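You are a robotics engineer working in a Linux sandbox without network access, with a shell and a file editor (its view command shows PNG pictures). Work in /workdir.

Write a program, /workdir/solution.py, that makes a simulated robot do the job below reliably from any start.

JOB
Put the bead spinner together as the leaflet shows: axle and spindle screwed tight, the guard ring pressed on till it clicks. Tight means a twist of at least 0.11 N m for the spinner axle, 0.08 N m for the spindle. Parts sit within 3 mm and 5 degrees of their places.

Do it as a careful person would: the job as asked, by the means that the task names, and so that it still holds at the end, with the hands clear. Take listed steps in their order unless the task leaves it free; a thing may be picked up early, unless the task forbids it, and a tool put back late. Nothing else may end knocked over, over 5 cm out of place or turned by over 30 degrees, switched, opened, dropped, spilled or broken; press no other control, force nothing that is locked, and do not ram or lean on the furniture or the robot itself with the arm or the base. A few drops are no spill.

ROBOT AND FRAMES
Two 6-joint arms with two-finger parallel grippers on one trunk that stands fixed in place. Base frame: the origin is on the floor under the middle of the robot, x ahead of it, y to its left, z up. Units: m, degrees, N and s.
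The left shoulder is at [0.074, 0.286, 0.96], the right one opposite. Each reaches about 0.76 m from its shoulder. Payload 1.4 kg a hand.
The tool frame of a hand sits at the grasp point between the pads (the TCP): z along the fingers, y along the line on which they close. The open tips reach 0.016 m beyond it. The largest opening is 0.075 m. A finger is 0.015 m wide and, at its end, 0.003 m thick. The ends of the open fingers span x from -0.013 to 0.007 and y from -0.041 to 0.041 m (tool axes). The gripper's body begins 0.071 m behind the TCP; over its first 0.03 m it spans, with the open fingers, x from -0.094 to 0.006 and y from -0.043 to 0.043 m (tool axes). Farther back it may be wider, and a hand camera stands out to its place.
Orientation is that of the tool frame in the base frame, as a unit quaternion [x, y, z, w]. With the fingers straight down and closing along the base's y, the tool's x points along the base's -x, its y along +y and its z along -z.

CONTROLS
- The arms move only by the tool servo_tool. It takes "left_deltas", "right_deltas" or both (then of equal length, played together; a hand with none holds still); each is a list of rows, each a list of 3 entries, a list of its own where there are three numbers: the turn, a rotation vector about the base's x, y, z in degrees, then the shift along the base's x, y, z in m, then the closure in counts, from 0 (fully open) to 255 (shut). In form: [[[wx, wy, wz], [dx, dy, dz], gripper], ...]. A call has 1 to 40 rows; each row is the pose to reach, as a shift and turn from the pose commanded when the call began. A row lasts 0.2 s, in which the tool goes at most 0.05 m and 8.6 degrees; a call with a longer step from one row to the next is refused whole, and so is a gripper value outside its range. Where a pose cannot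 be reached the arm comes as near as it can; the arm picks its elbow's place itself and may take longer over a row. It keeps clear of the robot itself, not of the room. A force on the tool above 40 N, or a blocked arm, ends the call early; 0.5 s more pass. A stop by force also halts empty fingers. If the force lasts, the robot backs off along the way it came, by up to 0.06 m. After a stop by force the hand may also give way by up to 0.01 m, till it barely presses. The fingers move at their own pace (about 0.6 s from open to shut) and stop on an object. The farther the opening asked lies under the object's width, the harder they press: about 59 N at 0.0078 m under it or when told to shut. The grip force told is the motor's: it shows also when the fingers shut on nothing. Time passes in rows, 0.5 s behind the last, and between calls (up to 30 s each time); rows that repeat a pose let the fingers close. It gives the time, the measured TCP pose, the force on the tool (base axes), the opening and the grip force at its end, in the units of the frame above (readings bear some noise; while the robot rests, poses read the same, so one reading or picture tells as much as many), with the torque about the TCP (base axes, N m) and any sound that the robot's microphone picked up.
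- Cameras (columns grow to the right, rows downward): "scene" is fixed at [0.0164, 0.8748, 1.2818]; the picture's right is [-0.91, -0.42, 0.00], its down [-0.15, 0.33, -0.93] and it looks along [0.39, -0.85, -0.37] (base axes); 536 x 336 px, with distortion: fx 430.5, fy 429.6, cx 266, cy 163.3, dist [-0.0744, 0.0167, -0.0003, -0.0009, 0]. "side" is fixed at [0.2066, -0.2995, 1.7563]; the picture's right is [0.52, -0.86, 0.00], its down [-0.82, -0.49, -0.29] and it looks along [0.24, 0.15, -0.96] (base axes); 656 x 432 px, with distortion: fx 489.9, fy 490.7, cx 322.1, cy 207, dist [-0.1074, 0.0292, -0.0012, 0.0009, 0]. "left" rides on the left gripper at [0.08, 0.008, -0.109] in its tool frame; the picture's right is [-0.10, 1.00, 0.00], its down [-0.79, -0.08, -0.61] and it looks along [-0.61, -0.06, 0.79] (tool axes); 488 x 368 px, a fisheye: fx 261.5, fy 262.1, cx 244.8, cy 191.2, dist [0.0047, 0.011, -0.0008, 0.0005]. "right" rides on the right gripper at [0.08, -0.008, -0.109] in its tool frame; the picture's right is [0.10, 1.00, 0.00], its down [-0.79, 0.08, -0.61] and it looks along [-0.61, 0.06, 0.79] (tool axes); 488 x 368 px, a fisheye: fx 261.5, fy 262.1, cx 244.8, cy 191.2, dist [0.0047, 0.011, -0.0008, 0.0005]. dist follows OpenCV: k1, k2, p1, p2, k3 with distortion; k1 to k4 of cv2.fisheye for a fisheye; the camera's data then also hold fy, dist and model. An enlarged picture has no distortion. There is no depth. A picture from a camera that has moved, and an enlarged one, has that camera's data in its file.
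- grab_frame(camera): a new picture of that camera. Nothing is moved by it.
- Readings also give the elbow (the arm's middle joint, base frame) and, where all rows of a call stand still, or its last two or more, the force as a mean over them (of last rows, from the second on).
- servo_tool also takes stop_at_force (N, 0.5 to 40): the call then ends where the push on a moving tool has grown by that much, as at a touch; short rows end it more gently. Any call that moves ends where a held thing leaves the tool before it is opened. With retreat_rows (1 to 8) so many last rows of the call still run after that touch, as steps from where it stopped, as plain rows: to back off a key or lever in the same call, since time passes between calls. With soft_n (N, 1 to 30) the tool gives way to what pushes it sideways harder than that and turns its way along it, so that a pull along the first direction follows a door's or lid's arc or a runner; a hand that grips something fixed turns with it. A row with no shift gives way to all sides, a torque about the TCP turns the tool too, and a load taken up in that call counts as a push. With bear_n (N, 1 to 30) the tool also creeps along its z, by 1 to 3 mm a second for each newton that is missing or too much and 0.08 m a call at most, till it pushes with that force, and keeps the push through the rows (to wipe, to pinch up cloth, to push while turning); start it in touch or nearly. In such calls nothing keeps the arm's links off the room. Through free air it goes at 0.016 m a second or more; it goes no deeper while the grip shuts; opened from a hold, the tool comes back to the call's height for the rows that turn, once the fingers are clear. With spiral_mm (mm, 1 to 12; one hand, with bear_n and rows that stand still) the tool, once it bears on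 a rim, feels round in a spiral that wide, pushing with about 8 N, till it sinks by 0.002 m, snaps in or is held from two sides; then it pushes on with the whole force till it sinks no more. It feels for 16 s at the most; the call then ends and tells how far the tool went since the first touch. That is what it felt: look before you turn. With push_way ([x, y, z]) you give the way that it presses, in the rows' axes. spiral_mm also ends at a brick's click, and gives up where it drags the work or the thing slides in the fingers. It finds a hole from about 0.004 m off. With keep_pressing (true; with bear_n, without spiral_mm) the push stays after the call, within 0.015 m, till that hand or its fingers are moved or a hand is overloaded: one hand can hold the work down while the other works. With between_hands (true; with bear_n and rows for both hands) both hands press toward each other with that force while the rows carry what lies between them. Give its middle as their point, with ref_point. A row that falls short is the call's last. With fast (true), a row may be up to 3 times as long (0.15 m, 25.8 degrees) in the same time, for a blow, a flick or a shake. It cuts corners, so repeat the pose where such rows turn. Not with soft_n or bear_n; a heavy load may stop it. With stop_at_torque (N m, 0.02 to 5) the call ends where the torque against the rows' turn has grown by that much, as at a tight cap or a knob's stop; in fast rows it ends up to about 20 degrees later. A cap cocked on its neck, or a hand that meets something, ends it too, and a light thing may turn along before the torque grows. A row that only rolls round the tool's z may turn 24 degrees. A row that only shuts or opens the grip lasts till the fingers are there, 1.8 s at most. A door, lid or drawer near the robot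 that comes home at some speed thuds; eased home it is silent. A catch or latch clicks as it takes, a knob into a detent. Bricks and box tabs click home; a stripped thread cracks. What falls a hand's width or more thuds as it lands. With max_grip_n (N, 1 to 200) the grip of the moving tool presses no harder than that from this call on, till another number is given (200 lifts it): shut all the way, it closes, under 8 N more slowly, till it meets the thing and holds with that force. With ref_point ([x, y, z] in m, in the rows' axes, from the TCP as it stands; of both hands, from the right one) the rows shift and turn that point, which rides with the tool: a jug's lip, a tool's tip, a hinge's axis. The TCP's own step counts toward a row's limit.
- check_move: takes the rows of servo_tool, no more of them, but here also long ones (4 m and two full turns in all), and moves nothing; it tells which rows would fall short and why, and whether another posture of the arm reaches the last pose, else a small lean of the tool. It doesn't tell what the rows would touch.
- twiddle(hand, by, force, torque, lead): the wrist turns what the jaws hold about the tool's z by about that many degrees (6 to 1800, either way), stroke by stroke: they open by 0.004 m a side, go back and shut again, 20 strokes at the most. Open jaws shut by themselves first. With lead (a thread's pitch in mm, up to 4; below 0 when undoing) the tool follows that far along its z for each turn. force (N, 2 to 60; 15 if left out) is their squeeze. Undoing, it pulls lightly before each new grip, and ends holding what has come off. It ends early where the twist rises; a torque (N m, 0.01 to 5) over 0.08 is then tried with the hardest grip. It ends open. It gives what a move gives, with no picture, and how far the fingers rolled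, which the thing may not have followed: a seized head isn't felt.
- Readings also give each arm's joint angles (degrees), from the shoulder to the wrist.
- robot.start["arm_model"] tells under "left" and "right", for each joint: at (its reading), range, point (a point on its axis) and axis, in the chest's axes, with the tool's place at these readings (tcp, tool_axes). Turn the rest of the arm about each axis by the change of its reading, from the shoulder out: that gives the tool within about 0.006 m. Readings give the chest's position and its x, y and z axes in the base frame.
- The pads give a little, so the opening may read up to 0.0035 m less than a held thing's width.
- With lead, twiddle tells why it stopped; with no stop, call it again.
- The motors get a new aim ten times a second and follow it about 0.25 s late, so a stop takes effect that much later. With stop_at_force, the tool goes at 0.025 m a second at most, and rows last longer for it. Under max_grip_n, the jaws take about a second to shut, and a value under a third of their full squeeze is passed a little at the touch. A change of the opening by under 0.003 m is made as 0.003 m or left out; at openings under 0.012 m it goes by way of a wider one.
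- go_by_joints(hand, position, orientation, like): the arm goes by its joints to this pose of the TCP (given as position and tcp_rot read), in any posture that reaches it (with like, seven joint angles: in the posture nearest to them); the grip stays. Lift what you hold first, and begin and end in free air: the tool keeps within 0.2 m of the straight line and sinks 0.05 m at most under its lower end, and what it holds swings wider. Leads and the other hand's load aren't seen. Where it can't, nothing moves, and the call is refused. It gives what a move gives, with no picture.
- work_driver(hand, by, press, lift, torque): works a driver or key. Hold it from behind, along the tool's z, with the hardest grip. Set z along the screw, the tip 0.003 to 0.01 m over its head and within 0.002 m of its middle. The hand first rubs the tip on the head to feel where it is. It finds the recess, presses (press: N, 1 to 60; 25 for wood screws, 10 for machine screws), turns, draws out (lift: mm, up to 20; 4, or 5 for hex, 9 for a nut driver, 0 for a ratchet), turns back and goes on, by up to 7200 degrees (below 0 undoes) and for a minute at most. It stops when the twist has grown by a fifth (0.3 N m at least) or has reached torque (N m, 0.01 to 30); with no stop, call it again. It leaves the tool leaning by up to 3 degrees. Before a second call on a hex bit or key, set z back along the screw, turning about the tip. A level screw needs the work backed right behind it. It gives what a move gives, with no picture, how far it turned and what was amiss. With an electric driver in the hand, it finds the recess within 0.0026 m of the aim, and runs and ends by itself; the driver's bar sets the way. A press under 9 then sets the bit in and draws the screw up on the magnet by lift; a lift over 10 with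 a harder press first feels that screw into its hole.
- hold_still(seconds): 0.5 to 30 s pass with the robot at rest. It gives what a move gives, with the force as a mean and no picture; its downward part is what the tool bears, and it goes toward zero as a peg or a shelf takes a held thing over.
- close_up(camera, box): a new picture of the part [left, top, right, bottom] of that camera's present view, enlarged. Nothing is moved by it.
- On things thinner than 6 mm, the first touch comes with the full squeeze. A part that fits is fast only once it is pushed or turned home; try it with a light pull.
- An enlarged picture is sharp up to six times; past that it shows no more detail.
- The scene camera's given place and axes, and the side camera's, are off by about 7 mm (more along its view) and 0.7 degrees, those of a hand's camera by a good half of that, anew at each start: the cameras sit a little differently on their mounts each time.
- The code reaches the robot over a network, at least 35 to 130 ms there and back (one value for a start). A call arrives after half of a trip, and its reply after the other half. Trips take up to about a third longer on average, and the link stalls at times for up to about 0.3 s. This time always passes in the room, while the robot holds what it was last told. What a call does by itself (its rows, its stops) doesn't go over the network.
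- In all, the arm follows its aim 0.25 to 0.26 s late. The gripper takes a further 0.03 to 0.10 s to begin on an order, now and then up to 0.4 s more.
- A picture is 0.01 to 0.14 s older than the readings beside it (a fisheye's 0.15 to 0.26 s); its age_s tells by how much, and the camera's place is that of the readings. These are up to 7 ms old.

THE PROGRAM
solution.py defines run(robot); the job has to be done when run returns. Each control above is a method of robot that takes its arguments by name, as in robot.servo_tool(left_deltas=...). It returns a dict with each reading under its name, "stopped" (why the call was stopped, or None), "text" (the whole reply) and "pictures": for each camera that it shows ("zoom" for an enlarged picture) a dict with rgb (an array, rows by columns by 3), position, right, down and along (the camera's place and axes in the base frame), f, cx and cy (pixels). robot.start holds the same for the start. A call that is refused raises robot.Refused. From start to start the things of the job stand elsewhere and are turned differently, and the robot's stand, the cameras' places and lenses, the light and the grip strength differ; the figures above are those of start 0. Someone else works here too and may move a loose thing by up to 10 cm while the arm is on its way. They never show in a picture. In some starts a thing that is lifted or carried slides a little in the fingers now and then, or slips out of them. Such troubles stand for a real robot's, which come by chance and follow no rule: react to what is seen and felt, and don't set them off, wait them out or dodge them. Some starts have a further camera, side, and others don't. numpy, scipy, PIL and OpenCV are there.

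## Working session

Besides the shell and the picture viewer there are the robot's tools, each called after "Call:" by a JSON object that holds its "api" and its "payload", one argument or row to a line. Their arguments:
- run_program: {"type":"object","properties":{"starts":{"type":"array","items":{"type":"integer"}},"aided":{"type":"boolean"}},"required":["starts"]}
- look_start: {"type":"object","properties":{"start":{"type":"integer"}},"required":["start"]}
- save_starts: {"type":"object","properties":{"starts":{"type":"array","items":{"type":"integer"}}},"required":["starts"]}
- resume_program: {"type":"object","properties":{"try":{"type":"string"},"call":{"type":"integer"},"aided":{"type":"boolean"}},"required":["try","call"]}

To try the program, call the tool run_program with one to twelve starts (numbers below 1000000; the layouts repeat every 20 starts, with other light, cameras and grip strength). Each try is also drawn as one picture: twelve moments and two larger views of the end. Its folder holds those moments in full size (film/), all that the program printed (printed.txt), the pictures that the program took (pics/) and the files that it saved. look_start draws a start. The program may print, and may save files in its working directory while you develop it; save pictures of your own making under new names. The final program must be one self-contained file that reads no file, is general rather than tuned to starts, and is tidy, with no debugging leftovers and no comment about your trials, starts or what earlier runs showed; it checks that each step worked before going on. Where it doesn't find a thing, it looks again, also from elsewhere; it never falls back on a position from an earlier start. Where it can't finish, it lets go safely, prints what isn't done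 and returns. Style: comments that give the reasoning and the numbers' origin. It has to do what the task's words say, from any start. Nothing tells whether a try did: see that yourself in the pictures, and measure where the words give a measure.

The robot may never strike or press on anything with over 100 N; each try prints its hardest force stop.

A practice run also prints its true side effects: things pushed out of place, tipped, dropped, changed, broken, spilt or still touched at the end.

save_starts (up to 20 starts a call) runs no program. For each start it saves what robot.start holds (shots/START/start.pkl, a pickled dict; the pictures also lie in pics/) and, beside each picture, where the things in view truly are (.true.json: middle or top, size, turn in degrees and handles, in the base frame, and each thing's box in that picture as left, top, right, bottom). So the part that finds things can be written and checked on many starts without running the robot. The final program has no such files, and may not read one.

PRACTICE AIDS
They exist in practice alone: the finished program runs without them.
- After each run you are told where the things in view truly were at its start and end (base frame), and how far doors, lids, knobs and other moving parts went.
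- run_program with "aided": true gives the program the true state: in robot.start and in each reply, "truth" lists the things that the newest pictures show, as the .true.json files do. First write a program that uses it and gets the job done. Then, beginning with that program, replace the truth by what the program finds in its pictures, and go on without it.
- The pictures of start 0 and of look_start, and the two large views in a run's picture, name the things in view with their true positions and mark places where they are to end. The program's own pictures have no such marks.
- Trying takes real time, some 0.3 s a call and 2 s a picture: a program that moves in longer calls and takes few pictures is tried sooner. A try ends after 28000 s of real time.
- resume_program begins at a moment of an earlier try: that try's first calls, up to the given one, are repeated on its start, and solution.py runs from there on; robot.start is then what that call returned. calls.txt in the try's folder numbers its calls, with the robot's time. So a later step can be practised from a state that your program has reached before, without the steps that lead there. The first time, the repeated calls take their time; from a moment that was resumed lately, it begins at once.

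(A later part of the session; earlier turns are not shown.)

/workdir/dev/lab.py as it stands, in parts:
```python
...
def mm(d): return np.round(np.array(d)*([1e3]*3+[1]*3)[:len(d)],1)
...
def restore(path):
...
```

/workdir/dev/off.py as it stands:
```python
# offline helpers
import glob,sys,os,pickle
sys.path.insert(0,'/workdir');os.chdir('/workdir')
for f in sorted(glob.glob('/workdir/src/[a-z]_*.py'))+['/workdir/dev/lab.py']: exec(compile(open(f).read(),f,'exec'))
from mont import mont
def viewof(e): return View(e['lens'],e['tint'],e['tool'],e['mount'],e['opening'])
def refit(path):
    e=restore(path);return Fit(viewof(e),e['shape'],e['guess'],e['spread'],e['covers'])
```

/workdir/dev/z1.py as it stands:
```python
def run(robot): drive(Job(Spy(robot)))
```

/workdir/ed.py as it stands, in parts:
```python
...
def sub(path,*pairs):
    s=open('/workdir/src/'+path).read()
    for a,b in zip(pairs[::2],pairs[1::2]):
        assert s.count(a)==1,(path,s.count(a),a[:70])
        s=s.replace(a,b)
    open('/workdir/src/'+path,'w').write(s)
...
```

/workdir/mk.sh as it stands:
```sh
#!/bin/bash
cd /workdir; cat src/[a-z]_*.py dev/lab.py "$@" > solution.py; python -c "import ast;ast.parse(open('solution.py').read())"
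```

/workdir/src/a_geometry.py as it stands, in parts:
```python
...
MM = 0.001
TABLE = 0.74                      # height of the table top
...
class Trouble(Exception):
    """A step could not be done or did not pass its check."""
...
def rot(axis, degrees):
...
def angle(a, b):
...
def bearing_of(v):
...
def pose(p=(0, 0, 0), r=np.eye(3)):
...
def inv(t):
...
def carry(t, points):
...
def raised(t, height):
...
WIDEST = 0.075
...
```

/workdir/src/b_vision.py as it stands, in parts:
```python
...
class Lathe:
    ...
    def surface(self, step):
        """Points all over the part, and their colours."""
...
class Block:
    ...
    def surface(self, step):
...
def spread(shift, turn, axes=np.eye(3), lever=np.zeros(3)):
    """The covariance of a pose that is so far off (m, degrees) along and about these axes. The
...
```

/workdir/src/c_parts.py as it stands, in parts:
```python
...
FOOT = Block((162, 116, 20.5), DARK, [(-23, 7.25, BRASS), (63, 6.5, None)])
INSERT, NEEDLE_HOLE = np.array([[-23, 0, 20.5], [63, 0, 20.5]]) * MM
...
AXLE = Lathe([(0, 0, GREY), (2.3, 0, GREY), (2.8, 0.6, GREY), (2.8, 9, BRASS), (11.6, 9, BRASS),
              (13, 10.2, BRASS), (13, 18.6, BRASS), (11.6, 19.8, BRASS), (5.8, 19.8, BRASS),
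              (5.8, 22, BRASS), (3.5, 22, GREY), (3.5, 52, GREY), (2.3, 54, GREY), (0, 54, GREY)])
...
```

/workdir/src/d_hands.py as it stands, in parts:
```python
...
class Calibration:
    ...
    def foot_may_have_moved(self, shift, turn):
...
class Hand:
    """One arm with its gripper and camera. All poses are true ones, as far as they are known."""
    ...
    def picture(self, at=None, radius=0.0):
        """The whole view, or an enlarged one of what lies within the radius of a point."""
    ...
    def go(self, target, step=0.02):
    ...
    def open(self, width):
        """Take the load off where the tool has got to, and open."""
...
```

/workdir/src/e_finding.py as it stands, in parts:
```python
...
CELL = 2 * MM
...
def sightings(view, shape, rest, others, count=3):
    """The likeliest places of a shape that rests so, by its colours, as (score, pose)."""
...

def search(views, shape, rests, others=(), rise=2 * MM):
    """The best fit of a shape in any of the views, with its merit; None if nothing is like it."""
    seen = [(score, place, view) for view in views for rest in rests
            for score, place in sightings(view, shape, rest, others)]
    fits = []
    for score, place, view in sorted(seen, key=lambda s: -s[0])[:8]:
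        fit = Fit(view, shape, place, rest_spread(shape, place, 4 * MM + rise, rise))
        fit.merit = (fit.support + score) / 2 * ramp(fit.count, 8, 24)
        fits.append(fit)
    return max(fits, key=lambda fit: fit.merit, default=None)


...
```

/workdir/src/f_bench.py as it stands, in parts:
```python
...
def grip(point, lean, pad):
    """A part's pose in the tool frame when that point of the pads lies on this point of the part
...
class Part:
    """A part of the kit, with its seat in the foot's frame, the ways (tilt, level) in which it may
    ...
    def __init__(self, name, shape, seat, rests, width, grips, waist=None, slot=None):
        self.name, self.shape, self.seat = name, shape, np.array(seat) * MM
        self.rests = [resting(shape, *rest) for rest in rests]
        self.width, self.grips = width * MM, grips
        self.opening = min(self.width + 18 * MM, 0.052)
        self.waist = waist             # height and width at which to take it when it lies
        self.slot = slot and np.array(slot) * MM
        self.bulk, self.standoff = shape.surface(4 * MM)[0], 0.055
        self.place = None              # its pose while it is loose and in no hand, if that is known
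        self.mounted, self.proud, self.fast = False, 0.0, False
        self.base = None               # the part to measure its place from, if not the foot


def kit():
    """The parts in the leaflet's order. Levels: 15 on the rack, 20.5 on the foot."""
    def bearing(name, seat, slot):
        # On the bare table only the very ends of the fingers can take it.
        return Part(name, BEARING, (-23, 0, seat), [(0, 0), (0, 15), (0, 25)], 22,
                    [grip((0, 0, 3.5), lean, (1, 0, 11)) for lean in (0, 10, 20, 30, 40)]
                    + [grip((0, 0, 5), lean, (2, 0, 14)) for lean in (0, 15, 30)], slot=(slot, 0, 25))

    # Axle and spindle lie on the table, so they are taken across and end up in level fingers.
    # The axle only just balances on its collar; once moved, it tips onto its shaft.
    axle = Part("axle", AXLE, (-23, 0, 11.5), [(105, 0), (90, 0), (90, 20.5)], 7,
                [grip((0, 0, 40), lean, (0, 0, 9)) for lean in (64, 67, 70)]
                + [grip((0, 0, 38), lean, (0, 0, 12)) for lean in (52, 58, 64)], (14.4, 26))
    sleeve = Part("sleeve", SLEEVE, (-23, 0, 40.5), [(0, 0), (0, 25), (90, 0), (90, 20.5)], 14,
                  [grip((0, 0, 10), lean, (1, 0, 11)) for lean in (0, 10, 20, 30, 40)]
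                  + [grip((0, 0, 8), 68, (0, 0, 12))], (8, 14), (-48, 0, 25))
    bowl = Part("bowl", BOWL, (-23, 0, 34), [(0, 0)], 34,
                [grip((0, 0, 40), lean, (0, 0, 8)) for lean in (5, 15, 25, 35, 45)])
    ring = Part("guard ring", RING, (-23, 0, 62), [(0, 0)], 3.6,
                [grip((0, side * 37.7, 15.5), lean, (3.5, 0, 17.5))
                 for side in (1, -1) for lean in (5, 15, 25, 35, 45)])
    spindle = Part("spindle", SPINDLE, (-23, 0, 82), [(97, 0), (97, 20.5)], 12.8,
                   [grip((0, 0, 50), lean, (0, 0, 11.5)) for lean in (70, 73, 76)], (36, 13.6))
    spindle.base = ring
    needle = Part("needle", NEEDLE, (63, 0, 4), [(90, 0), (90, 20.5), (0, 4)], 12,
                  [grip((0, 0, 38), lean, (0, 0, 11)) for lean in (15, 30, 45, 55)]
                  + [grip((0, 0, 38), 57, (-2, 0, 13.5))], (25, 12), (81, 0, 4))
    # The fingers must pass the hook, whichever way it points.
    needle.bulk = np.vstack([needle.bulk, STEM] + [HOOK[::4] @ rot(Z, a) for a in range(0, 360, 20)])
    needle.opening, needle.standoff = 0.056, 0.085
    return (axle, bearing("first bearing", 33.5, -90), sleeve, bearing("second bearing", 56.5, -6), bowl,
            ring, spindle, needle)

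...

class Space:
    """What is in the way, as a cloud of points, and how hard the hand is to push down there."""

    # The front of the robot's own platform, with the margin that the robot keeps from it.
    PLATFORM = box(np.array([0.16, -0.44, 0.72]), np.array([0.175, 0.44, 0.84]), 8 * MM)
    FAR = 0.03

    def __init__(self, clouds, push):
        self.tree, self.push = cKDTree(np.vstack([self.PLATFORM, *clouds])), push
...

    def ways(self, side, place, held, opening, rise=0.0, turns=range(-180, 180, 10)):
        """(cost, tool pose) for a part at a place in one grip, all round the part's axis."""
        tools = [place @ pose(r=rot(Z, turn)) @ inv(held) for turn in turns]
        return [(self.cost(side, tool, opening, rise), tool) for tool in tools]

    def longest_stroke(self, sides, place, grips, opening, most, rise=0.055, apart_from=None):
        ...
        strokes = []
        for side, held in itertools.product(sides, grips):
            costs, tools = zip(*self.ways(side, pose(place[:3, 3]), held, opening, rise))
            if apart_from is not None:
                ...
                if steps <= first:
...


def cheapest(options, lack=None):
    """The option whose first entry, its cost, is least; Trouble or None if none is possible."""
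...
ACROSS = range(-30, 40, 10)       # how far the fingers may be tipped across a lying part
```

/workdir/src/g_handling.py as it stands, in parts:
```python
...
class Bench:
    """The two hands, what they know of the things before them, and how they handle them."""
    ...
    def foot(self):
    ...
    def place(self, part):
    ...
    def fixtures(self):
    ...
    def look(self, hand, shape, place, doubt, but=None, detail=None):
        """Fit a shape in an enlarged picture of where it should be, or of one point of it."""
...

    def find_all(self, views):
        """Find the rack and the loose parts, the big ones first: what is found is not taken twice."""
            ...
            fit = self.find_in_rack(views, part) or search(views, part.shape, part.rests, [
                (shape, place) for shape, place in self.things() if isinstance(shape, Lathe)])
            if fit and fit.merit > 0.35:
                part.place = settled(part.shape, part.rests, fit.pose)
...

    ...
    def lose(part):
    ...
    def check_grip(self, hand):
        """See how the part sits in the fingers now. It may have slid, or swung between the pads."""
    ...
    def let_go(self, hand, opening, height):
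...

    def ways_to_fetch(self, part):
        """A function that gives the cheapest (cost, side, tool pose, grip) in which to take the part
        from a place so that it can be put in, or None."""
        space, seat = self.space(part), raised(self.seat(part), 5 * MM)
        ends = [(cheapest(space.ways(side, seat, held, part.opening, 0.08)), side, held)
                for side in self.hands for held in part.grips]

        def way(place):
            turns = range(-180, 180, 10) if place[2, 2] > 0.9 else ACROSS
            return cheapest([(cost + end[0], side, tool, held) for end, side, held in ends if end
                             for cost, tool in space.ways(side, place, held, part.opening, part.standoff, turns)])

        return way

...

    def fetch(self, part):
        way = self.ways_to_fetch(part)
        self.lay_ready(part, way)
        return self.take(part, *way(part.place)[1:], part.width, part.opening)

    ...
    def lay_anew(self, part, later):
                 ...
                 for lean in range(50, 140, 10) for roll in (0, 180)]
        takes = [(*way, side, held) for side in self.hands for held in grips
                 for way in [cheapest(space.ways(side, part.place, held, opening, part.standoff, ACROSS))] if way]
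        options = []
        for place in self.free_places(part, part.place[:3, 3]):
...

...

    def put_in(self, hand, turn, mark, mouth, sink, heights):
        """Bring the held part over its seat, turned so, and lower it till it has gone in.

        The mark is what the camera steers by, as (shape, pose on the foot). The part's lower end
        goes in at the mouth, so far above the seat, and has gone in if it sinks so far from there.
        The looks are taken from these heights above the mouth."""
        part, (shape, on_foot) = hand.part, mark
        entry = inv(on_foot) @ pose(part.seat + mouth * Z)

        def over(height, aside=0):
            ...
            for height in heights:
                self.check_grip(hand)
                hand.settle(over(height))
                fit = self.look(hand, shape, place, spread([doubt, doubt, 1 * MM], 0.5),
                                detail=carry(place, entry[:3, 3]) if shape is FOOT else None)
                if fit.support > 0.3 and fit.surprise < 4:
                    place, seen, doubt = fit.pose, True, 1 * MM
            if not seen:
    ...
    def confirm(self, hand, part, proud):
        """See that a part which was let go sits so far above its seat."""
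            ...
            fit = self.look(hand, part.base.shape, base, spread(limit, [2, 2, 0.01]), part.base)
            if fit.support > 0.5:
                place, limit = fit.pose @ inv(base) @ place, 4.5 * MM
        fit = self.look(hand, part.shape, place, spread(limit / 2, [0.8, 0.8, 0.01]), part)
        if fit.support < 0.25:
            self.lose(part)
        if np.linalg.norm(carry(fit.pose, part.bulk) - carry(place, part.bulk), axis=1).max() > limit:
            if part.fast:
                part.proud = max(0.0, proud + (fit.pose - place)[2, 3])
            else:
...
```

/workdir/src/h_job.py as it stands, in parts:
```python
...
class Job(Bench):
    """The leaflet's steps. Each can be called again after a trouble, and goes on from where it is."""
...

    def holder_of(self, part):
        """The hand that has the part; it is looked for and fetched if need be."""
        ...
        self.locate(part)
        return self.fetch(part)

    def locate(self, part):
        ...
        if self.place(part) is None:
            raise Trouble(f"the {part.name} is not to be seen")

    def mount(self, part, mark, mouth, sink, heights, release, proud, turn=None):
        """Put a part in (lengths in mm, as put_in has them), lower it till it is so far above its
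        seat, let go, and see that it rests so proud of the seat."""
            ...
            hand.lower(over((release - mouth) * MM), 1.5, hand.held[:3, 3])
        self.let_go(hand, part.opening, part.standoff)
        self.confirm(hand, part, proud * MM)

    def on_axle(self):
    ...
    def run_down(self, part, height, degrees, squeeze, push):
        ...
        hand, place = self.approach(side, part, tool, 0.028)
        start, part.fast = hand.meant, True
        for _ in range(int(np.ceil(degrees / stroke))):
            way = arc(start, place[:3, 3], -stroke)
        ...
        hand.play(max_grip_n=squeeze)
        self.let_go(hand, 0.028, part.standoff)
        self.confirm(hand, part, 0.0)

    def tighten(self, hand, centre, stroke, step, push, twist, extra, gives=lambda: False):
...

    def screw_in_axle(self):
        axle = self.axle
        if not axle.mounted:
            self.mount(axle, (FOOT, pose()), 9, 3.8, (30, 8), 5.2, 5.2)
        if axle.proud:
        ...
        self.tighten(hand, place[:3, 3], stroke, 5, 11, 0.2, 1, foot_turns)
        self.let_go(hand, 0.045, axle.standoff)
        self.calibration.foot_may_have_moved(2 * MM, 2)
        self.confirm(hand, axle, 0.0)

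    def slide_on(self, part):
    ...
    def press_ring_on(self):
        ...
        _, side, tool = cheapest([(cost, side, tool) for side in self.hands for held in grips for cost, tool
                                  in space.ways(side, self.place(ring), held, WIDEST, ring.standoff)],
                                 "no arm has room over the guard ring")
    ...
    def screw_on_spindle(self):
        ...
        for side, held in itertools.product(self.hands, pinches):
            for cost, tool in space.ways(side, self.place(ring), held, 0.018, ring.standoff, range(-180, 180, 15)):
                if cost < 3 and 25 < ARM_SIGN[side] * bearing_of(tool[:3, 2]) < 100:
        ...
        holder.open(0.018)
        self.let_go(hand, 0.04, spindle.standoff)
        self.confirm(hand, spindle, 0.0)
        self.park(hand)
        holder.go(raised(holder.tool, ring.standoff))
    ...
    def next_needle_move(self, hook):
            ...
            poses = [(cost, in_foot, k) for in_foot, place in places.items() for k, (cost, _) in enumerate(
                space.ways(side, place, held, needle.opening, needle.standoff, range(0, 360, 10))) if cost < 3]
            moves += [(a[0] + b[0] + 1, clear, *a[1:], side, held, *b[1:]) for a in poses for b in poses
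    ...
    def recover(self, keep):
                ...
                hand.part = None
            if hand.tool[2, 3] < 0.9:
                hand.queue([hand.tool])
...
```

```bash
cd /workdir && cat ed.py && cat > /tmp/e.py <<'E'
import sys;sys.path.insert(0,'/workdir')
from ed import *
sub('src/f_bench.py',
'''    # Axle and spindle lie on the table, so they are taken across and end up in level fingers.
    # The axle only just balances on its collar; once moved, it tips onto its shaft.
    axle = Part("axle", AXLE, (-23, 0, 11.5), [(105, 0), (90, 0), (90, 20.5)], 7,
                [grip((0, 0, 40), lean, (0, 0, 9)) for lean in (64, 67, 70)]
                + [grip((0, 0, 38), lean, (0, 0, 12)) for lean in (52, 58, 64)], (14.4, 26))
''',
'''    # A lying axle only just balances on its collar; once moved, it tips onto its shaft.
    axle = Part("axle", AXLE, (-23, 0, 11.5), [(105, 0), (90, 0), (105, 20.5), (0, 11.5)], 7,
                [grip((0, 0, 40), lean, (0, 0, 9)) for lean in (25, 35, 45, 55)], (14.4, 26))
''',
'''    spindle = Part("spindle"''','''    # The spindle lies on the table, so it is taken across and ends up in level fingers.
    spindle = Part("spindle"''',
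'''    spindle.base = ring
''','''    spindle.base, axle.threaded, spindle.threaded = ring, True, True
''',
'''        self.mounted, self.proud, self.fast = False, 0.0, False
''','''        self.mounted, self.proud = False, 0.0
        self.threaded, self.fast = False, False        # fast: it can no longer be lifted off
''',
'''    def ways(self, side, place, held, opening, rise=0.0, turns=range(-180, 180, 10)):
        """(cost, tool pose) for a part at a place in one grip, all round the part's axis."""
        tools = [place @ pose(r=rot(Z, turn)) @ inv(held) for turn in turns]
        return [(self.cost(side, tool, opening, rise), tool) for tool in tools]
''','''    def ways(self, side, places, held, opening, rise=0.0):
        """(cost, tool pose) for a part in one grip at each of these places."""
        return [(self.cost(side, place @ inv(held), opening, rise), place @ inv(held)) for place in places]
''',
'self.ways(side, pose(place[:3, 3]), held','self.ways(side, all_round(pose(place[:3, 3])), held',
'''class Space:''','''def all_round(place, turns=range(-180, 180, 10)):
    """A part's pose, turned about the part's own axis."""
    return [place @ pose(r=rot(Z, turn)) for turn in turns]


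class Space:''')
sub('src/g_handling.py',
'''    def ways_to_fetch(self, part):
        """A function that gives the cheapest (cost, side, tool pose, grip) in which to take the part
        from a place so that it can be put in, or None."""
        space, seat = self.space(part), raised(self.seat(part), 5 * MM)
        ends = [(cheapest(space.ways(side, seat, held, part.opening, 0.08)), side, held)
                for side in self.hands for held in part.grips]

        def way(place):
            turns = range(-180, 180, 10) if place[2, 2] > 0.9 else ACROSS
            return cheapest([(cost + end[0], side, tool, held) for end, side, held in ends if end
                             for cost, tool in space.ways(side, place, held, part.opening, part.standoff, turns)])
''','''    def ways_to_fetch(self, part, grips=None, goals=None):
        """A function that gives the cheapest (cost, side, tool pose, grip), if any, in which to take
        the part from a place and bring it to one of the goals, which are poses on the foot."""
        space = self.space(part)
        goals = [self.foot @ goal for goal in goals or all_round(pose(part.seat + 5 * MM * Z))]
        ends = [(cheapest(space.ways(side, goals, held, part.opening, 0.08)), side, held)
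                for side in self.hands for held in grips or part.grips]

        def way(place):
            places = all_round(place) if place[2, 2] > 0.9 else all_round(place, ACROSS)
            return cheapest([(cost + end[0], side, tool, held) for end, side, held in ends if end
                             for cost, tool in space.ways(side, places, held, part.opening, part.standoff)])
''',
'''    def fetch(self, part):
        way = self.ways_to_fetch(part)
''','''    def fetch(self, part, *how):
        way = self.ways_to_fetch(part, *how)
''',
'''        takes = [(*way, side, held) for side in self.hands for held in grips
                 for way in [cheapest(space.ways(side, part.place, held, opening, part.standoff, ACROSS))] if way]
''','''        takes = [(*way, side, held) for side in self.hands for held in grips for way in [
            cheapest(space.ways(side, all_round(part.place, ACROSS), held, opening, part.standoff))] if way]
''',
'''    def put_in(self, hand, turn, mark, mouth, sink, heights):
        """Bring the held part over its seat, turned so, and lower it till it has gone in.

        The mark is what the camera steers by, as (shape, pose on the foot). The part's lower end
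        goes in at the mouth, so far above the seat, and has gone in if it sinks so far from there.
        The looks are taken from these heights above the mouth."""
        part, (shape, on_foot) = hand.part, mark
        entry = inv(on_foot) @ pose(part.seat + mouth * Z)
''','''    def best_turn(self, hand, goals, rise):
        """How the held part is turned at the best of these poses on the foot."""
        self.check_grip(hand)
        ways = self.space().ways(hand.side, [self.foot @ goal for goal in goals], hand.held, hand.part.opening, rise)
        return (cheapest(ways, f"the hand has no room to put the {hand.part.name} in")[1] @ hand.held)[:3, :3]

    def put_in(self, hand, turn, mark, mouth, sink, heights):
        """Bring the held part over a point on the foot, turned so, and lower it till it has gone in.

        The mark is what the camera steers by, as (shape, pose on the foot). The part's lower end
        goes in at the mouth, and has gone in if it sinks so far from there. The looks are taken
        from these heights above the mouth."""
        part, (shape, on_foot) = hand.part, mark
        entry = inv(on_foot) @ pose(mouth)
''',
'''        fit = self.look(hand, part.shape, place, spread(limit / 2, [0.8, 0.8, 0.01]), part)
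        if fit.support < 0.25:
            self.lose(part)
''','''        fit = self.look(hand, part.shape, place, spread(limit / 2, [0.8, 0.8, 0.01]), part)
        if fit.support < 0.25:
            self.lose(part)
        # A screw that stays standing has caught; lifted, it would take the work along.
        part.fast |= part.threaded
''',
'''            if fit.support > 0.5:
                place, limit''','''            if fit.support > 0.5 and fit.count > 120:
                place, limit''',
'''    def find_all(self, views):''','''    def may_rest(self, shape, place):
        """Whether there is something under a part: the table, or else the foot or the rack."""
        lifted = carry(place, shape.surface(CELL)[0])[:, 2].min() > TABLE + 2 * MM
        outside = min((abs(carry(inv(at) @ place, shape.middle)) - board.half)[:2].max()
                      for board, at in self.fixtures() if isinstance(board, Block))
        return outside < 0.01 if lifted else outside > -0.01

    def find_all(self, views):''',
'''if isinstance(shape, Lathe)])
            if fit and fit.merit > 0.35''','''if isinstance(shape, Lathe)], self.may_rest)
            if fit and fit.merit > 0.35''')
sub('src/e_finding.py',
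'''def search(views, shape, rests, others=(), rise=2 * MM):''','''def search(views, shape, rests, others=(), possible=lambda shape, place: True, rise=2 * MM):''',
'''sightings(view, shape, rest, others)]''','''sightings(view, shape, rest, others) if possible(shape, place)]''')
sub('src/h_job.py',
'''    def holder_of(self, part):''','''    def holder_of(self, part, *how):''',
'''        return self.fetch(part)''','''        return self.fetch(part, *how)''',
'''            self.check_grip(hand)
            ways = self.space().ways(hand.side, raised(self.seat(part), max(release, 5) * MM), hand.held,
                                     part.opening, (mouth + heights[0] - release) * MM)
            turn = (cheapest(ways, f"the hand has no room to put the {part.name} in")[1] @ hand.held)[:3, :3]
        over = self.put_in(hand, turn, mark, mouth * MM, sink * MM, np.array(heights) * MM)
''','''            turn = self.best_turn(hand, all_round(pose(part.seat + max(release, 5) * MM * Z)),
                                  (mouth + heights[0] - release) * MM)
        over = self.put_in(hand, turn, mark, part.seat + mouth * MM * Z, sink * MM, np.array(heights) * MM)
''',
'''        self.let_go(hand, part.opening, part.standoff)
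        self.confirm(hand, part, proud * MM)
''','''        self.leave(hand, part, part.opening, proud * MM)

    def leave(self, hand, part, opening, proud=0.0):
        """Let go of a part and check it. From higher up, a tall one's base is out of the picture."""
        first = 0.012 if part.base else part.standoff
        self.let_go(hand, opening, first)
        self.confirm(hand, part, proud)
        if first < part.standoff:
            hand.go(raised(hand.meant, part.standoff - first))
''',
'''        start, part.fast = hand.meant, True
''','''        start = hand.meant
''',
'''        self.let_go(hand, 0.028, part.standoff)
        self.confirm(hand, part, 0.0)
''','''        self.leave(hand, part, 0.028)
''',
'''    def screw_in_axle(self):
        axle = self.axle
        if not axle.mounted:
''','''    def stand_axle_up(self):
        """A lying axle can only be taken across, and level fingers bring the camera down to the
        table. So it is let go aslant in the needle's wide hole, where it rights itself on its collar."""
        axle = self.axle
        grips = [grip((0, 0, 34), lean, (0, 0, 12)) for lean in range(62, 95, 6)]
        goals = [pose(NEEDLE_HOLE - 3 * MM * Z, rot(Z, heading) @ rot(Y, tilt))
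                 for heading in range(0, 360, 15) for tilt in (5, 15, 25)]
        hand = self.holder_of(axle, grips, goals)
        self.put_in(hand, self.best_turn(hand, goals, 0.04), (FOOT, pose()), NEEDLE_HOLE, 3 * MM, [0.03, 0.01])
        self.let_go(hand, axle.opening, axle.standoff)
        axle.place = pose(carry(self.foot, NEEDLE_HOLE - 9 * MM * Z))

    def screw_in_axle(self):
        axle = self.axle
        if not axle.mounted:
            held = [hand.held for hand in self.hands.values() if hand.part is axle]
            if angle(held[0][:3, 2], -Z) > 58 if held else self.locate(axle)[2, 2] < 0.9:
                self.stand_axle_up()
''',
'''            raise Trouble(f"the {part.name} is not to be seen")

''','''            raise Trouble(f"the {part.name} is not to be seen")
        return self.place(part)

''',
'''        self.let_go(hand, 0.045, axle.standoff)
        self.calibration.foot_may_have_moved(2 * MM, 2)
        self.confirm(hand, axle, 0.0)
''','''        self.calibration.foot_may_have_moved(2 * MM, 2)
        self.leave(hand, axle, 0.045)
''',
'in space.ways(side, self.place(ring), held, WIDEST','in space.ways(side, all_round(self.place(ring)), held, WIDEST',
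'''            for cost, tool in space.ways(side, self.place(ring), held, 0.018, ring.standoff, range(-180, 180, 15)):''',
'''            for cost, tool in space.ways(side, all_round(self.place(ring), range(0, 360, 15)), held, 0.018, ring.standoff):''',
'''        self.let_go(hand, 0.04, spindle.standoff)
        self.confirm(hand, spindle, 0.0)
''','''        self.leave(hand, spindle, 0.04)
''',
'''space.ways(side, place, held, needle.opening, needle.standoff, range(0, 360, 10))) if cost < 3]''',
'''space.ways(side, all_round(place, range(0, 360, 10)), held, needle.opening, needle.standoff)) if cost < 3]''',
'''            if hand.tool[2, 3] < 0.9:''','''            if hand.tool[2, 3] < 0.93:''')
E
python /tmp/e.py && grep -n "\.ways(" src/*.py | cut -c1-170
```

```text
import sys
def sub(path,*pairs):
    s=open('/workdir/src/'+path).read()
    for a,b in zip(pairs[::2],pairs[1::2]):
        assert s.count(a)==1,(path,s.count(a),a[:70])
        s=s.replace(a,b)
    open('/workdir/src/'+path,'w').write(s)
def between(path,a,b,new):
    s=open('/workdir/src/'+path).read();assert s.count(a)==1,(s.count(a),a);i=s.index(a);j=s.index(b,i+1) if b else len(s)
    open('/workdir/src/'+path,'w').write(s[:i]+new+s[j:])Traceback (most recent call last):
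  File "/tmp/e.py", line 3, in <module>
    sub('src/f_bench.py',
    ~~~^^^^^^^^^^^^^^^^^^
    '''    # Axle and spindle lie on the table, so they are taken across and end up in level fingers.
    ^^^^^^^^^^^^^^^^^^^^^^^^^^^^^^^^^^^^^^^^^^^^^^^^^^^^^^^^^^^^^^^^^^^^^^^^^^^^^^^^^^^^^^^^^^^^^^^^^
    ...<31 lines>...
    
    
    class Space:''')
    ^^^^^^^^^^^^^^^^
  File "/workdir/ed.py", line 3, in sub
    s=open('/workdir/src/'+path).read()
      ~~~~^^^^^^^^^^^^^^^^^^^^^^
FileNotFoundError: [Errno 2] No such file or directory: '/workdir/src/src/f_bench.py'
```

```bash
cd /workdir && sed -i "s#sub('src/#sub('#" /tmp/e.py && python /tmp/e.py && grep -n "\.ways(" src/*.py | cut -c1-170
cat > dev/t15.py <<'E'
exec(open('/workdir/dev/off.py').read())
def hd(tool): return '%d/%d'%(bearing_of(-tool[:3,0]+tool[:3,2]),angle(tool[:3,2],-Z))
def load(path):
    d=restore(path);j=d['job'] if isinstance(d,dict) else d;fresh={p.name:p for p in kit()}
    for p in j.parts: p.__dict__.update({k:v for k,v in fresh[p.name].__dict__.items() if k not in('place','mounted','proud','fast','base')});p.base=fresh[p.name].base and j.ring
    return j
class Stop(Exception): pass
def f_take(s,part,side,tool,held,width,opening):
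    out.append('take %s %s rel%d'%(side[0],hd(tool),angle(held[:3,2],-Z)));h=s.hands[side];h.part,h.held=part,held;part.place=None;return h
def f_lay(s,hand,place): out.append('lay %s h%d'%(np.int32(mm(place[:2,3])),bearing_of(place[:3,2])));hand.part.place=place;hand.part=None
def f_put(s,hand,turn,mark,mouth,sink,heights):
    out.append('put %s tilt%d'%(hd(pose(r=turn)@inv(hand.held)),angle(turn[:,2],Z)));return lambda h:None
def f_go(s,hand,*a): hand.part=None
Bench.take=f_take;Bench.lay_down=f_lay;Bench.put_in=f_put;Bench.let_go=f_go;Bench.check_grip=Bench.inspect=Bench.hand_over=lambda *a:None
def f_leave(s,hand,part,*a): hand.part=None;part.mounted=True
Job.leave=f_leave;Hand.lower=lambda *a:None
if __name__=='__main__':
  for path in sys.argv[1:]:
    j=load(path);out=[];t0=time.time()
    try:
        j.stand_axle_up();j.mount(j.axle,None,9,3.8,(30,8),5.2,5.2)
    except Trouble as e: out.append(str(e))
    print(path[-22:],' | '.join(out),round(time.time()-t0))
E
python dev/t15.py runs/040_start{17,0,12,7}/job_1.pkl runs/040_start6/job_end.pkl v/job{1,2,3,4,5,8,9}.pkl
```

```text
src/f_bench.py:125:            costs, tools = zip(*self.ways(side, all_round(pose(place[:3, 3])), held, opening, rise))
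src/g_handling.py:256:        ends = [(cheapest(space.ways(side, goals, held, part.opening, 0.08)), side, held)
src/g_handling.py:262:                             for cost, tool in space.ways(side, places, held, part.opening, part.standoff)])
src/g_handling.py:306:            cheapest(space.ways(side, all_round(part.place, ACROSS), held, opening, part.standoff))] if way]
src/g_handling.py:337:        ways = self.space().ways(hand.side, [self.foot @ goal for goal in goals], hand.held, hand.part.opening, rise)
src/h_job.py:157:                                  in space.ways(side, all_round(self.place(ring)), held, WIDEST, ring.standoff)],
src/h_job.py:187:            for cost, tool in space.ways(side, all_round(self.place(ring), range(0, 360, 15)), held, 0.018, ring.standoff):
src/h_job.py:235:                space.ways(side, all_round(place, range(0, 360, 10)), held, needle.opening, needle.standoff)) if cost < 3]
/040_start17/job_1.pkl take r 53/4 rel85 | put -1/60 tilt25 | take r 0/55 rel55 | put 48/54 tilt0 3
s/040_start0/job_1.pkl take r 75/22 rel79 | put 0/54 tilt25 | take r 9/45 rel45 | put 19/44 tilt0 3
/040_start12/job_1.pkl take r 52/4 rel85 | put -18/60 tilt25 | take l -29/45 rel45 | put -23/45 tilt0 3
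s/040_start7/job_1.pkl take r 119/10 rel79 | put 49/54 tilt25 | take l -9/35 rel35 | put -25/35 tilt0 4
040_start6/job_end.pkl take r -75/5 rel99 | lay [ 264 -193] h-14 | take r -14/19 rel85 | put 2/60 tilt25 | take r 59/25 rel25 | put 2/25 tilt0 9Traceback (most recent call last):
  File "/workdir/dev/t15.py", line 21, in <module>
    j.stand_axle_up();j.mount(j.axle,None,9,3.8,(30,8),5.2,5.2)
    ~~~~~~~~~~~~~~~^^
  File "/workdir/src/h_job.py", line 101, in stand_axle_up
    hand = self.holder_of(axle, grips, goals)
  File "/workdir/src/h_job.py", line 16, in holder_of
    if hand.part is part:
       ^^^^^^^^^
AttributeError: 'NoneType' object has no attribute 'part'
```

```bash
cd /workdir && ./mk.sh dev/z1.py
```

```text
(no output)
```

Call:
{"api": "run_program", "payload": {
  "starts": [17,0,12,6,7],
  "aided": true
}}

```text
start 17: the program ran to its end; ended at 691 s after 421 calls; force stops 0; side effects: none; picture: runs/041_start17/film.png
truly, at the start (base frame, m): spinner foot middle [0.554, -0.022, 0.75], turned -91.0 degrees; ball bearing middle [0.512, -0.18, 0.768], turned 90.0 degrees; ball bearing middle [0.428, -0.18, 0.768], turned 90.0 degrees; spacer sleeve middle [0.47, -0.18, 0.773], turned 90.0 degrees; spinner bowl middle [0.583, 0.138, 0.77], turned 93.0 degrees; beading needle middle [0.599, -0.182, 0.796], turned 110.0 degrees; spinner axle middle [0.488, -0.278, 0.753], turned 70.0 degrees; guard ring middle [0.413, 0.055, 0.752], turned 11.0 degrees; spindle middle [0.498, 0.22, 0.75], turned 101.0 degrees; peg block middle [0.518, -0.18, 0.755], turned -90.0 degrees; brake cheek middle [0.458, -0.415, 0.774], turned -93.0 degrees; plain cheek middle [0.528, -0.415, 0.771], turned -86.0 degrees; coil bridge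 middle [0.603, -0.375, 0.779], turned 3.0 degrees; brake cheek middle [0.458, -0.495, 0.774], turned -87.0 degrees; plain cheek middle [0.528, -0.495, 0.771], turned -94.0 degrees; coil bridge middle [0.603, -0.485, 0.779], turned -3.0 degrees
truly, at the end (base frame, m): spinner foot middle [0.553, -0.022, 0.75], turned -91.0 degrees; ball bearing middle [0.553, 0.001, 0.8], turned 116.0 degrees; ball bearing middle [0.553, 0.001, 0.778], turned 149.0 degrees; spacer sleeve middle [0.553, 0.0, 0.789], turned 99.0 degrees; spinner bowl middle [0.554, 0.001, 0.803], turned 96.0 degrees; beading needle middle [0.599, -0.183, 0.796], turned 110.0 degrees; spinner axle middle [0.553, 0.001, 0.779], turned -136.0 degrees; guard ring middle [0.553, 0.0, 0.815], turned 11.0 degrees; spindle middle [0.499, 0.22, 0.75], turned 44.0 degrees; brake cheek middle [0.458, -0.415, 0.774], turned -93.0 degrees; brake cheek middle [0.458, -0.495, 0.774], turned -87.0 degrees; plain cheek middle [0.528, -0.415, 0.771], turned -86.0 degrees; seed bead dish middle [0.433, -0.62, 0.753], turned 90.0 degrees; plain cheek middle [0.528, -0.495, 0.771], turned -94.0 degrees; coil bridge middle [0.603, -0.375, 0.779], turned 3.0 degrees; coil bridge middle [0.603, -0.485, 0.779], turned -3.0 degrees
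Trouble: stopped in row 2 (right hand): the arm was blocked (hand on something outside); the commanded pose is now the measured one
Trouble: stopped in row 2 (right hand): the arm was blocked (hand on something outside); the commanded pose is now the measured one
Trouble: stopped in row 2 (right hand): the arm was blocked (hand on something outside); the commanded pose is now the measured one
Trouble: stopped in row 2 (right hand): the arm was blocked (hand on something outside); the commanded pose is now the measured one
Trouble: stopped in row 2 (right hand): the arm was blocked (hand on something outside); the commanded pose is now the measured one
Trouble: stopped in row 2 (right hand): the arm was blocked (hand on something outside); the commanded pose is now the measured one
FAILED press the guard ring on

start 0: the program ran to its end; ended at 1265 s after 580 calls; force stops 0; side effects: none; picture: runs/041_start0/film.png
truly, at the start (base frame, m): spinner foot middle [0.55, -0.082, 0.75], turned -90.0 degrees; ball bearing middle [0.482, -0.247, 0.768], turned 85.0 degrees; ball bearing middle [0.398, -0.24, 0.768], turned 85.0 degrees; spacer sleeve middle [0.44, -0.244, 0.773], turned 85.0 degrees; spinner bowl middle [0.546, 0.103, 0.77], turned 86.0 degrees; beading needle middle [0.569, -0.257, 0.796], turned 105.0 degrees; spinner axle middle [0.556, -0.364, 0.753], turned 120.0 degrees; guard ring middle [0.397, 0.102, 0.752], turned 81.0 degrees; spindle middle [0.393, -0.148, 0.75], turned 144.0 degrees; brake cheek middle [0.458, -0.545, 0.774], turned -87.0 degrees; seed bead dish middle [0.433, -0.67, 0.753], turned 90.0 degrees; brake cheek middle [0.458, -0.465, 0.774], turned -93.0 degrees; plain cheek middle [0.528, -0.545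, 0.771], turned -94.0 degrees; plain cheek middle [0.528, -0.465, 0.771], turned -86.0 degrees; warp spool middle [0.433, -0.87, 0.758], turned 90.0 degrees; coil bridge middle [0.603, -0.535, 0.779], turned -3.0 degrees
truly, at the end (base frame, m): spinner foot middle [0.531, -0.089, 0.75], turned -108.0 degrees; ball bearing middle [0.538, -0.067, 0.8], turned 130.0 degrees; ball bearing middle [0.538, -0.067, 0.778], turned 85.0 degrees; spacer sleeve middle [0.538, -0.067, 0.789], turned 175.0 degrees; spinner bowl middle [0.539, -0.067, 0.803], turned 73.0 degrees; beading needle middle [0.518, -0.151, 0.797], turned -109.0 degrees; spinner axle middle [0.538, -0.067, 0.779], turned -167.0 degrees; guard ring middle [0.539, -0.067, 0.814], turned 71.0 degrees; spindle middle [0.539, -0.067, 0.858], turned 156.0 degrees; brake cheek middle [0.458, -0.465, 0.774], turned -93.0 degrees; brake cheek middle [0.458, -0.545, 0.774], turned -87.0 degrees; plain cheek middle [0.528, -0.465, 0.771], turned -86.0 degrees; peg block middle [0.484, -0.248, 0.755], turned -95.0 degrees; plain cheek middle [0.528, -0.545, 0.771], turned -94.0 degrees; seed bead dish middle [0.433, -0.67, 0.753], turned 90.0 degrees; coil bridge middle [0.603, -0.425, 0.779], turned 3.0 degrees
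Trouble: the axle does not sit as it should
Trouble: the needle does not sit as it should

start 12: the program ran to its end; ended at 490 s after 295 calls; force stops 0; side effects: sp rack tipped; sp spacer is still touched; picture: runs/041_start12/film.png
truly, at the start (base frame, m): spinner foot middle [0.568, 0.029, 0.75], turned -93.0 degrees; ball bearing middle [0.514, -0.125, 0.768], turned 90.0 degrees; ball bearing middle [0.43, -0.124, 0.768], turned 90.0 degrees; spacer sleeve middle [0.472, -0.125, 0.773], turned 90.0 degrees; spinner bowl middle [0.461, 0.235, 0.77], turned -180.0 degrees; beading needle middle [0.601, -0.128, 0.796], turned 110.0 degrees; spinner axle middle [0.48, -0.21, 0.753], turned 72.0 degrees; guard ring middle [0.423, 0.091, 0.752], turned -77.0 degrees; spindle middle [0.413, -0.042, 0.75], turned -162.0 degrees; peg block middle [0.52, -0.125, 0.755], turned -90.0 degrees; brake cheek middle [0.458, -0.365, 0.774], turned -93.0 degrees; plain cheek middle [0.528, -0.365, 0.771], turned -86.0 degrees; brake cheek middle [0.458, -0.445, 0.774], turned -87.0 degrees; coil bridge middle [0.603, -0.325, 0.779], turned 3.0 degrees; plain cheek middle [0.528, -0.445, 0.771], turned -94.0 degrees
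truly, at the end (base frame, m): spinner foot middle [0.57, 0.058, 0.75], turned -102.0 degrees; ball bearing middle [0.534, -0.042, 0.743], turned -134.0 degrees; ball bearing middle [0.574, 0.081, 0.778], turned 148.0 degrees; spacer sleeve middle [0.229, 0.412, 0.973], turned 151.0 degrees; spinner bowl middle [0.461, 0.235, 0.77], turned -180.0 degrees; beading needle middle [0.594, -0.104, 0.763], turned -107.0 degrees; spinner axle middle [0.574, 0.081, 0.779], turned 149.0 degrees; guard ring middle [0.423, 0.091, 0.752], turned -77.0 degrees; spindle middle [0.413, -0.042, 0.75], turned -162.0 degrees; brake cheek middle [0.458, -0.445, 0.774], turned -87.0 degrees; brake cheek middle [0.458, -0.365, 0.774], turned -93.0 degrees; seed bead dish middle [0.433, -0.57, 0.753], turned 90.0 degrees; plain cheek middle [0.528, -0.445, 0.771], turned -94.0 degrees; plain cheek middle [0.528, -0.365, 0.771], turned -86.0 degrees; coil bridge middle [0.603, -0.435, 0.779], turned -3.0 degrees; coil bridge middle [0.603, -0.325, 0.779], turned 3.0 degrees
Trouble: the place for the sleeve is not to be seen
Trouble: the place for the sleeve is not to be seen
Trouble: no place to lay it down
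Trouble: the place for the sleeve is not to be seen
Trouble: the place for the sleeve is not to be seen
Trouble: no place to lay it down
Trouble: the place for the sleeve is not to be seen
Trouble: the place for the sleeve is not to be seen
Trouble: no place to lay it down
FAILED slide the sleeve on

start 6: the program ran to its end; ended at 1459 s after 703 calls; force stops 1, the hardest at 41 N; side effects: sp needle is still touched; picture: runs/041_start6/film.png
truly, at the start (base frame, m): spinner foot middle [0.404, -0.105, 0.75], turned -87.0 degrees; ball bearing middle [0.363, -0.273, 0.768], turned 89.0 degrees; ball bearing middle [0.279, -0.271, 0.768], turned 89.0 degrees; spacer sleeve middle [0.321, -0.272, 0.773], turned 89.0 degrees; spinner bowl middle [0.357, 0.07, 0.77], turned 99.0 degrees; beading needle middle [0.45, -0.276, 0.796], turned 109.0 degrees; spinner axle middle [0.283, -0.22, 0.75], turned 40.0 degrees; guard ring middle [0.268, -0.085, 0.752], turned 91.0 degrees; spindle middle [0.418, -0.387, 0.75], turned -169.0 degrees; peg block middle [0.369, -0.273, 0.755], turned -91.0 degrees; brake cheek middle [0.308, -0.515, 0.774], turned -93.0 degrees; plain cheek middle [0.378, -0.515, 0.771], turned -86.0 degrees; coil bridge middle [0.453, -0.475, 0.779], turned 3.0 degrees; brake cheek middle [0.308, -0.595, 0.774], turned -87.0 degrees; leaflet middle [0.598, -0.137, 0.873], turned -89.0 degrees; plain cheek middle [0.378, -0.595, 0.771], turned -94.0 degrees
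truly, at the end (base frame, m): spinner foot middle [0.407, -0.123, 0.75], turned -88.0 degrees; ball bearing middle [0.406, -0.1, 0.8], turned 39.0 degrees; ball bearing middle [0.406, -0.1, 0.778], turned -6.0 degrees; spacer sleeve middle [0.406, -0.1, 0.789], turned -51.0 degrees; spinner bowl middle [0.406, -0.1, 0.803], turned -44.0 degrees; beading needle middle [0.221, -0.441, 0.987], turned 146.0 degrees; spinner axle middle [0.406, -0.1, 0.779], turned 18.0 degrees; guard ring middle [0.406, -0.1, 0.814], turned -163.0 degrees; spindle middle [0.406, -0.1, 0.858], turned 109.0 degrees; brake cheek middle [0.308, -0.515, 0.774], turned -93.0 degrees; plain cheek middle [0.378, -0.515, 0.771], turned -86.0 degrees; brake cheek middle [0.308, -0.595, 0.774], turned -87.0 degrees; plain cheek middle [0.378, -0.595, 0.771], turned -94.0 degrees; coil bridge middle [0.453, -0.475, 0.779], turned 3.0 degrees; peg block middle [0.368, -0.272, 0.755], turned -91.0 degrees; coil bridge middle [0.453, -0.585, 0.779], turned -3.0 degrees
Trouble: stopped in row 2 (left hand): the arm was blocked (hand on the other arm); the commanded pose is now the measured one
Trouble: stopped in row 4 (left hand): the force on the tool passed its limit at 41 N (the readings are from after the stop) (hand on the other arm); the commanded pose is now the measured one
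Trouble: the needle does not go in
Trouble: the needle is not where it should be
Trouble: no place to lay it down
Trouble: the needle is not where it should be
Trouble: the needle is not where it should be
Trouble: no place to lay it down
Trouble: the needle is not where it should be
Trouble: the needle is not where it should be
Trouble: no place to lay it down
FAILED stand the needle in the foot

start 7: the program ran to its end; ended at 1146 s after 551 calls; force stops 0; side effects: none; picture: runs/041_start7/film.png
truly, at the start (base frame, m): spinner foot middle [0.512, 0.093, 0.75], turned 95.0 degrees; ball bearing middle [0.437, -0.064, 0.768], turned 84.0 degrees; ball bearing middle [0.354, -0.054, 0.768], turned 84.0 degrees; spacer sleeve middle [0.395, -0.059, 0.773], turned 84.0 degrees; spinner bowl middle [0.518, 0.249, 0.77], turned 91.0 degrees; beading needle middle [0.524, -0.076, 0.796], turned 104.0 degrees; spinner axle middle [0.373, -0.147, 0.753], turned 137.0 degrees; guard ring middle [0.372, 0.268, 0.752], turned -113.0 degrees; spindle middle [0.365, 0.063, 0.75], turned 177.0 degrees; brake cheek middle [0.408, -0.395, 0.774], turned -87.0 degrees; seed bead dish middle [0.383, -0.52, 0.753], turned 90.0 degrees; brake cheek middle [0.408, -0.315, 0.774], turned -93.0 degrees; plain cheek middle [0.478, -0.395, 0.771], turned -94.0 degrees; plain cheek middle [0.478, -0.315, 0.771], turned -86.0 degrees; peg block middle [0.443, -0.064, 0.755], turned -96.0 degrees; coil bridge middle [0.553, -0.385, 0.779], turned -3.0 degrees
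truly, at the end (base frame, m): spinner foot middle [0.508, 0.096, 0.75], turned 93.0 degrees; ball bearing middle [0.509, 0.073, 0.8], turned 19.0 degrees; ball bearing middle [0.509, 0.073, 0.778], turned -161.0 degrees; spacer sleeve middle [0.509, 0.073, 0.789], turned 64.0 degrees; spinner bowl middle [0.51, 0.072, 0.803], turned 16.0 degrees; beading needle middle [0.498, 0.158, 0.797], turned 92.0 degrees; spinner axle middle [0.509, 0.073, 0.779], turned -150.0 degrees; guard ring middle [0.51, 0.072, 0.814], turned 166.0 degrees; spindle middle [0.51, 0.072, 0.858], turned 89.0 degrees; brake cheek middle [0.408, -0.395, 0.774], turned -87.0 degrees; brake cheek middle [0.408, -0.315, 0.774], turned -93.0 degrees; seed bead dish middle [0.383, -0.52, 0.753], turned 90.0 degrees; plain cheek middle [0.478, -0.395, 0.771], turned -94.0 degrees; plain cheek middle [0.478, -0.315, 0.771], turned -86.0 degrees; coil bridge middle [0.553, -0.385, 0.779], turned -3.0 degrees; warp spool middle [0.383, -0.72, 0.758], turned 90.0 degrees
```

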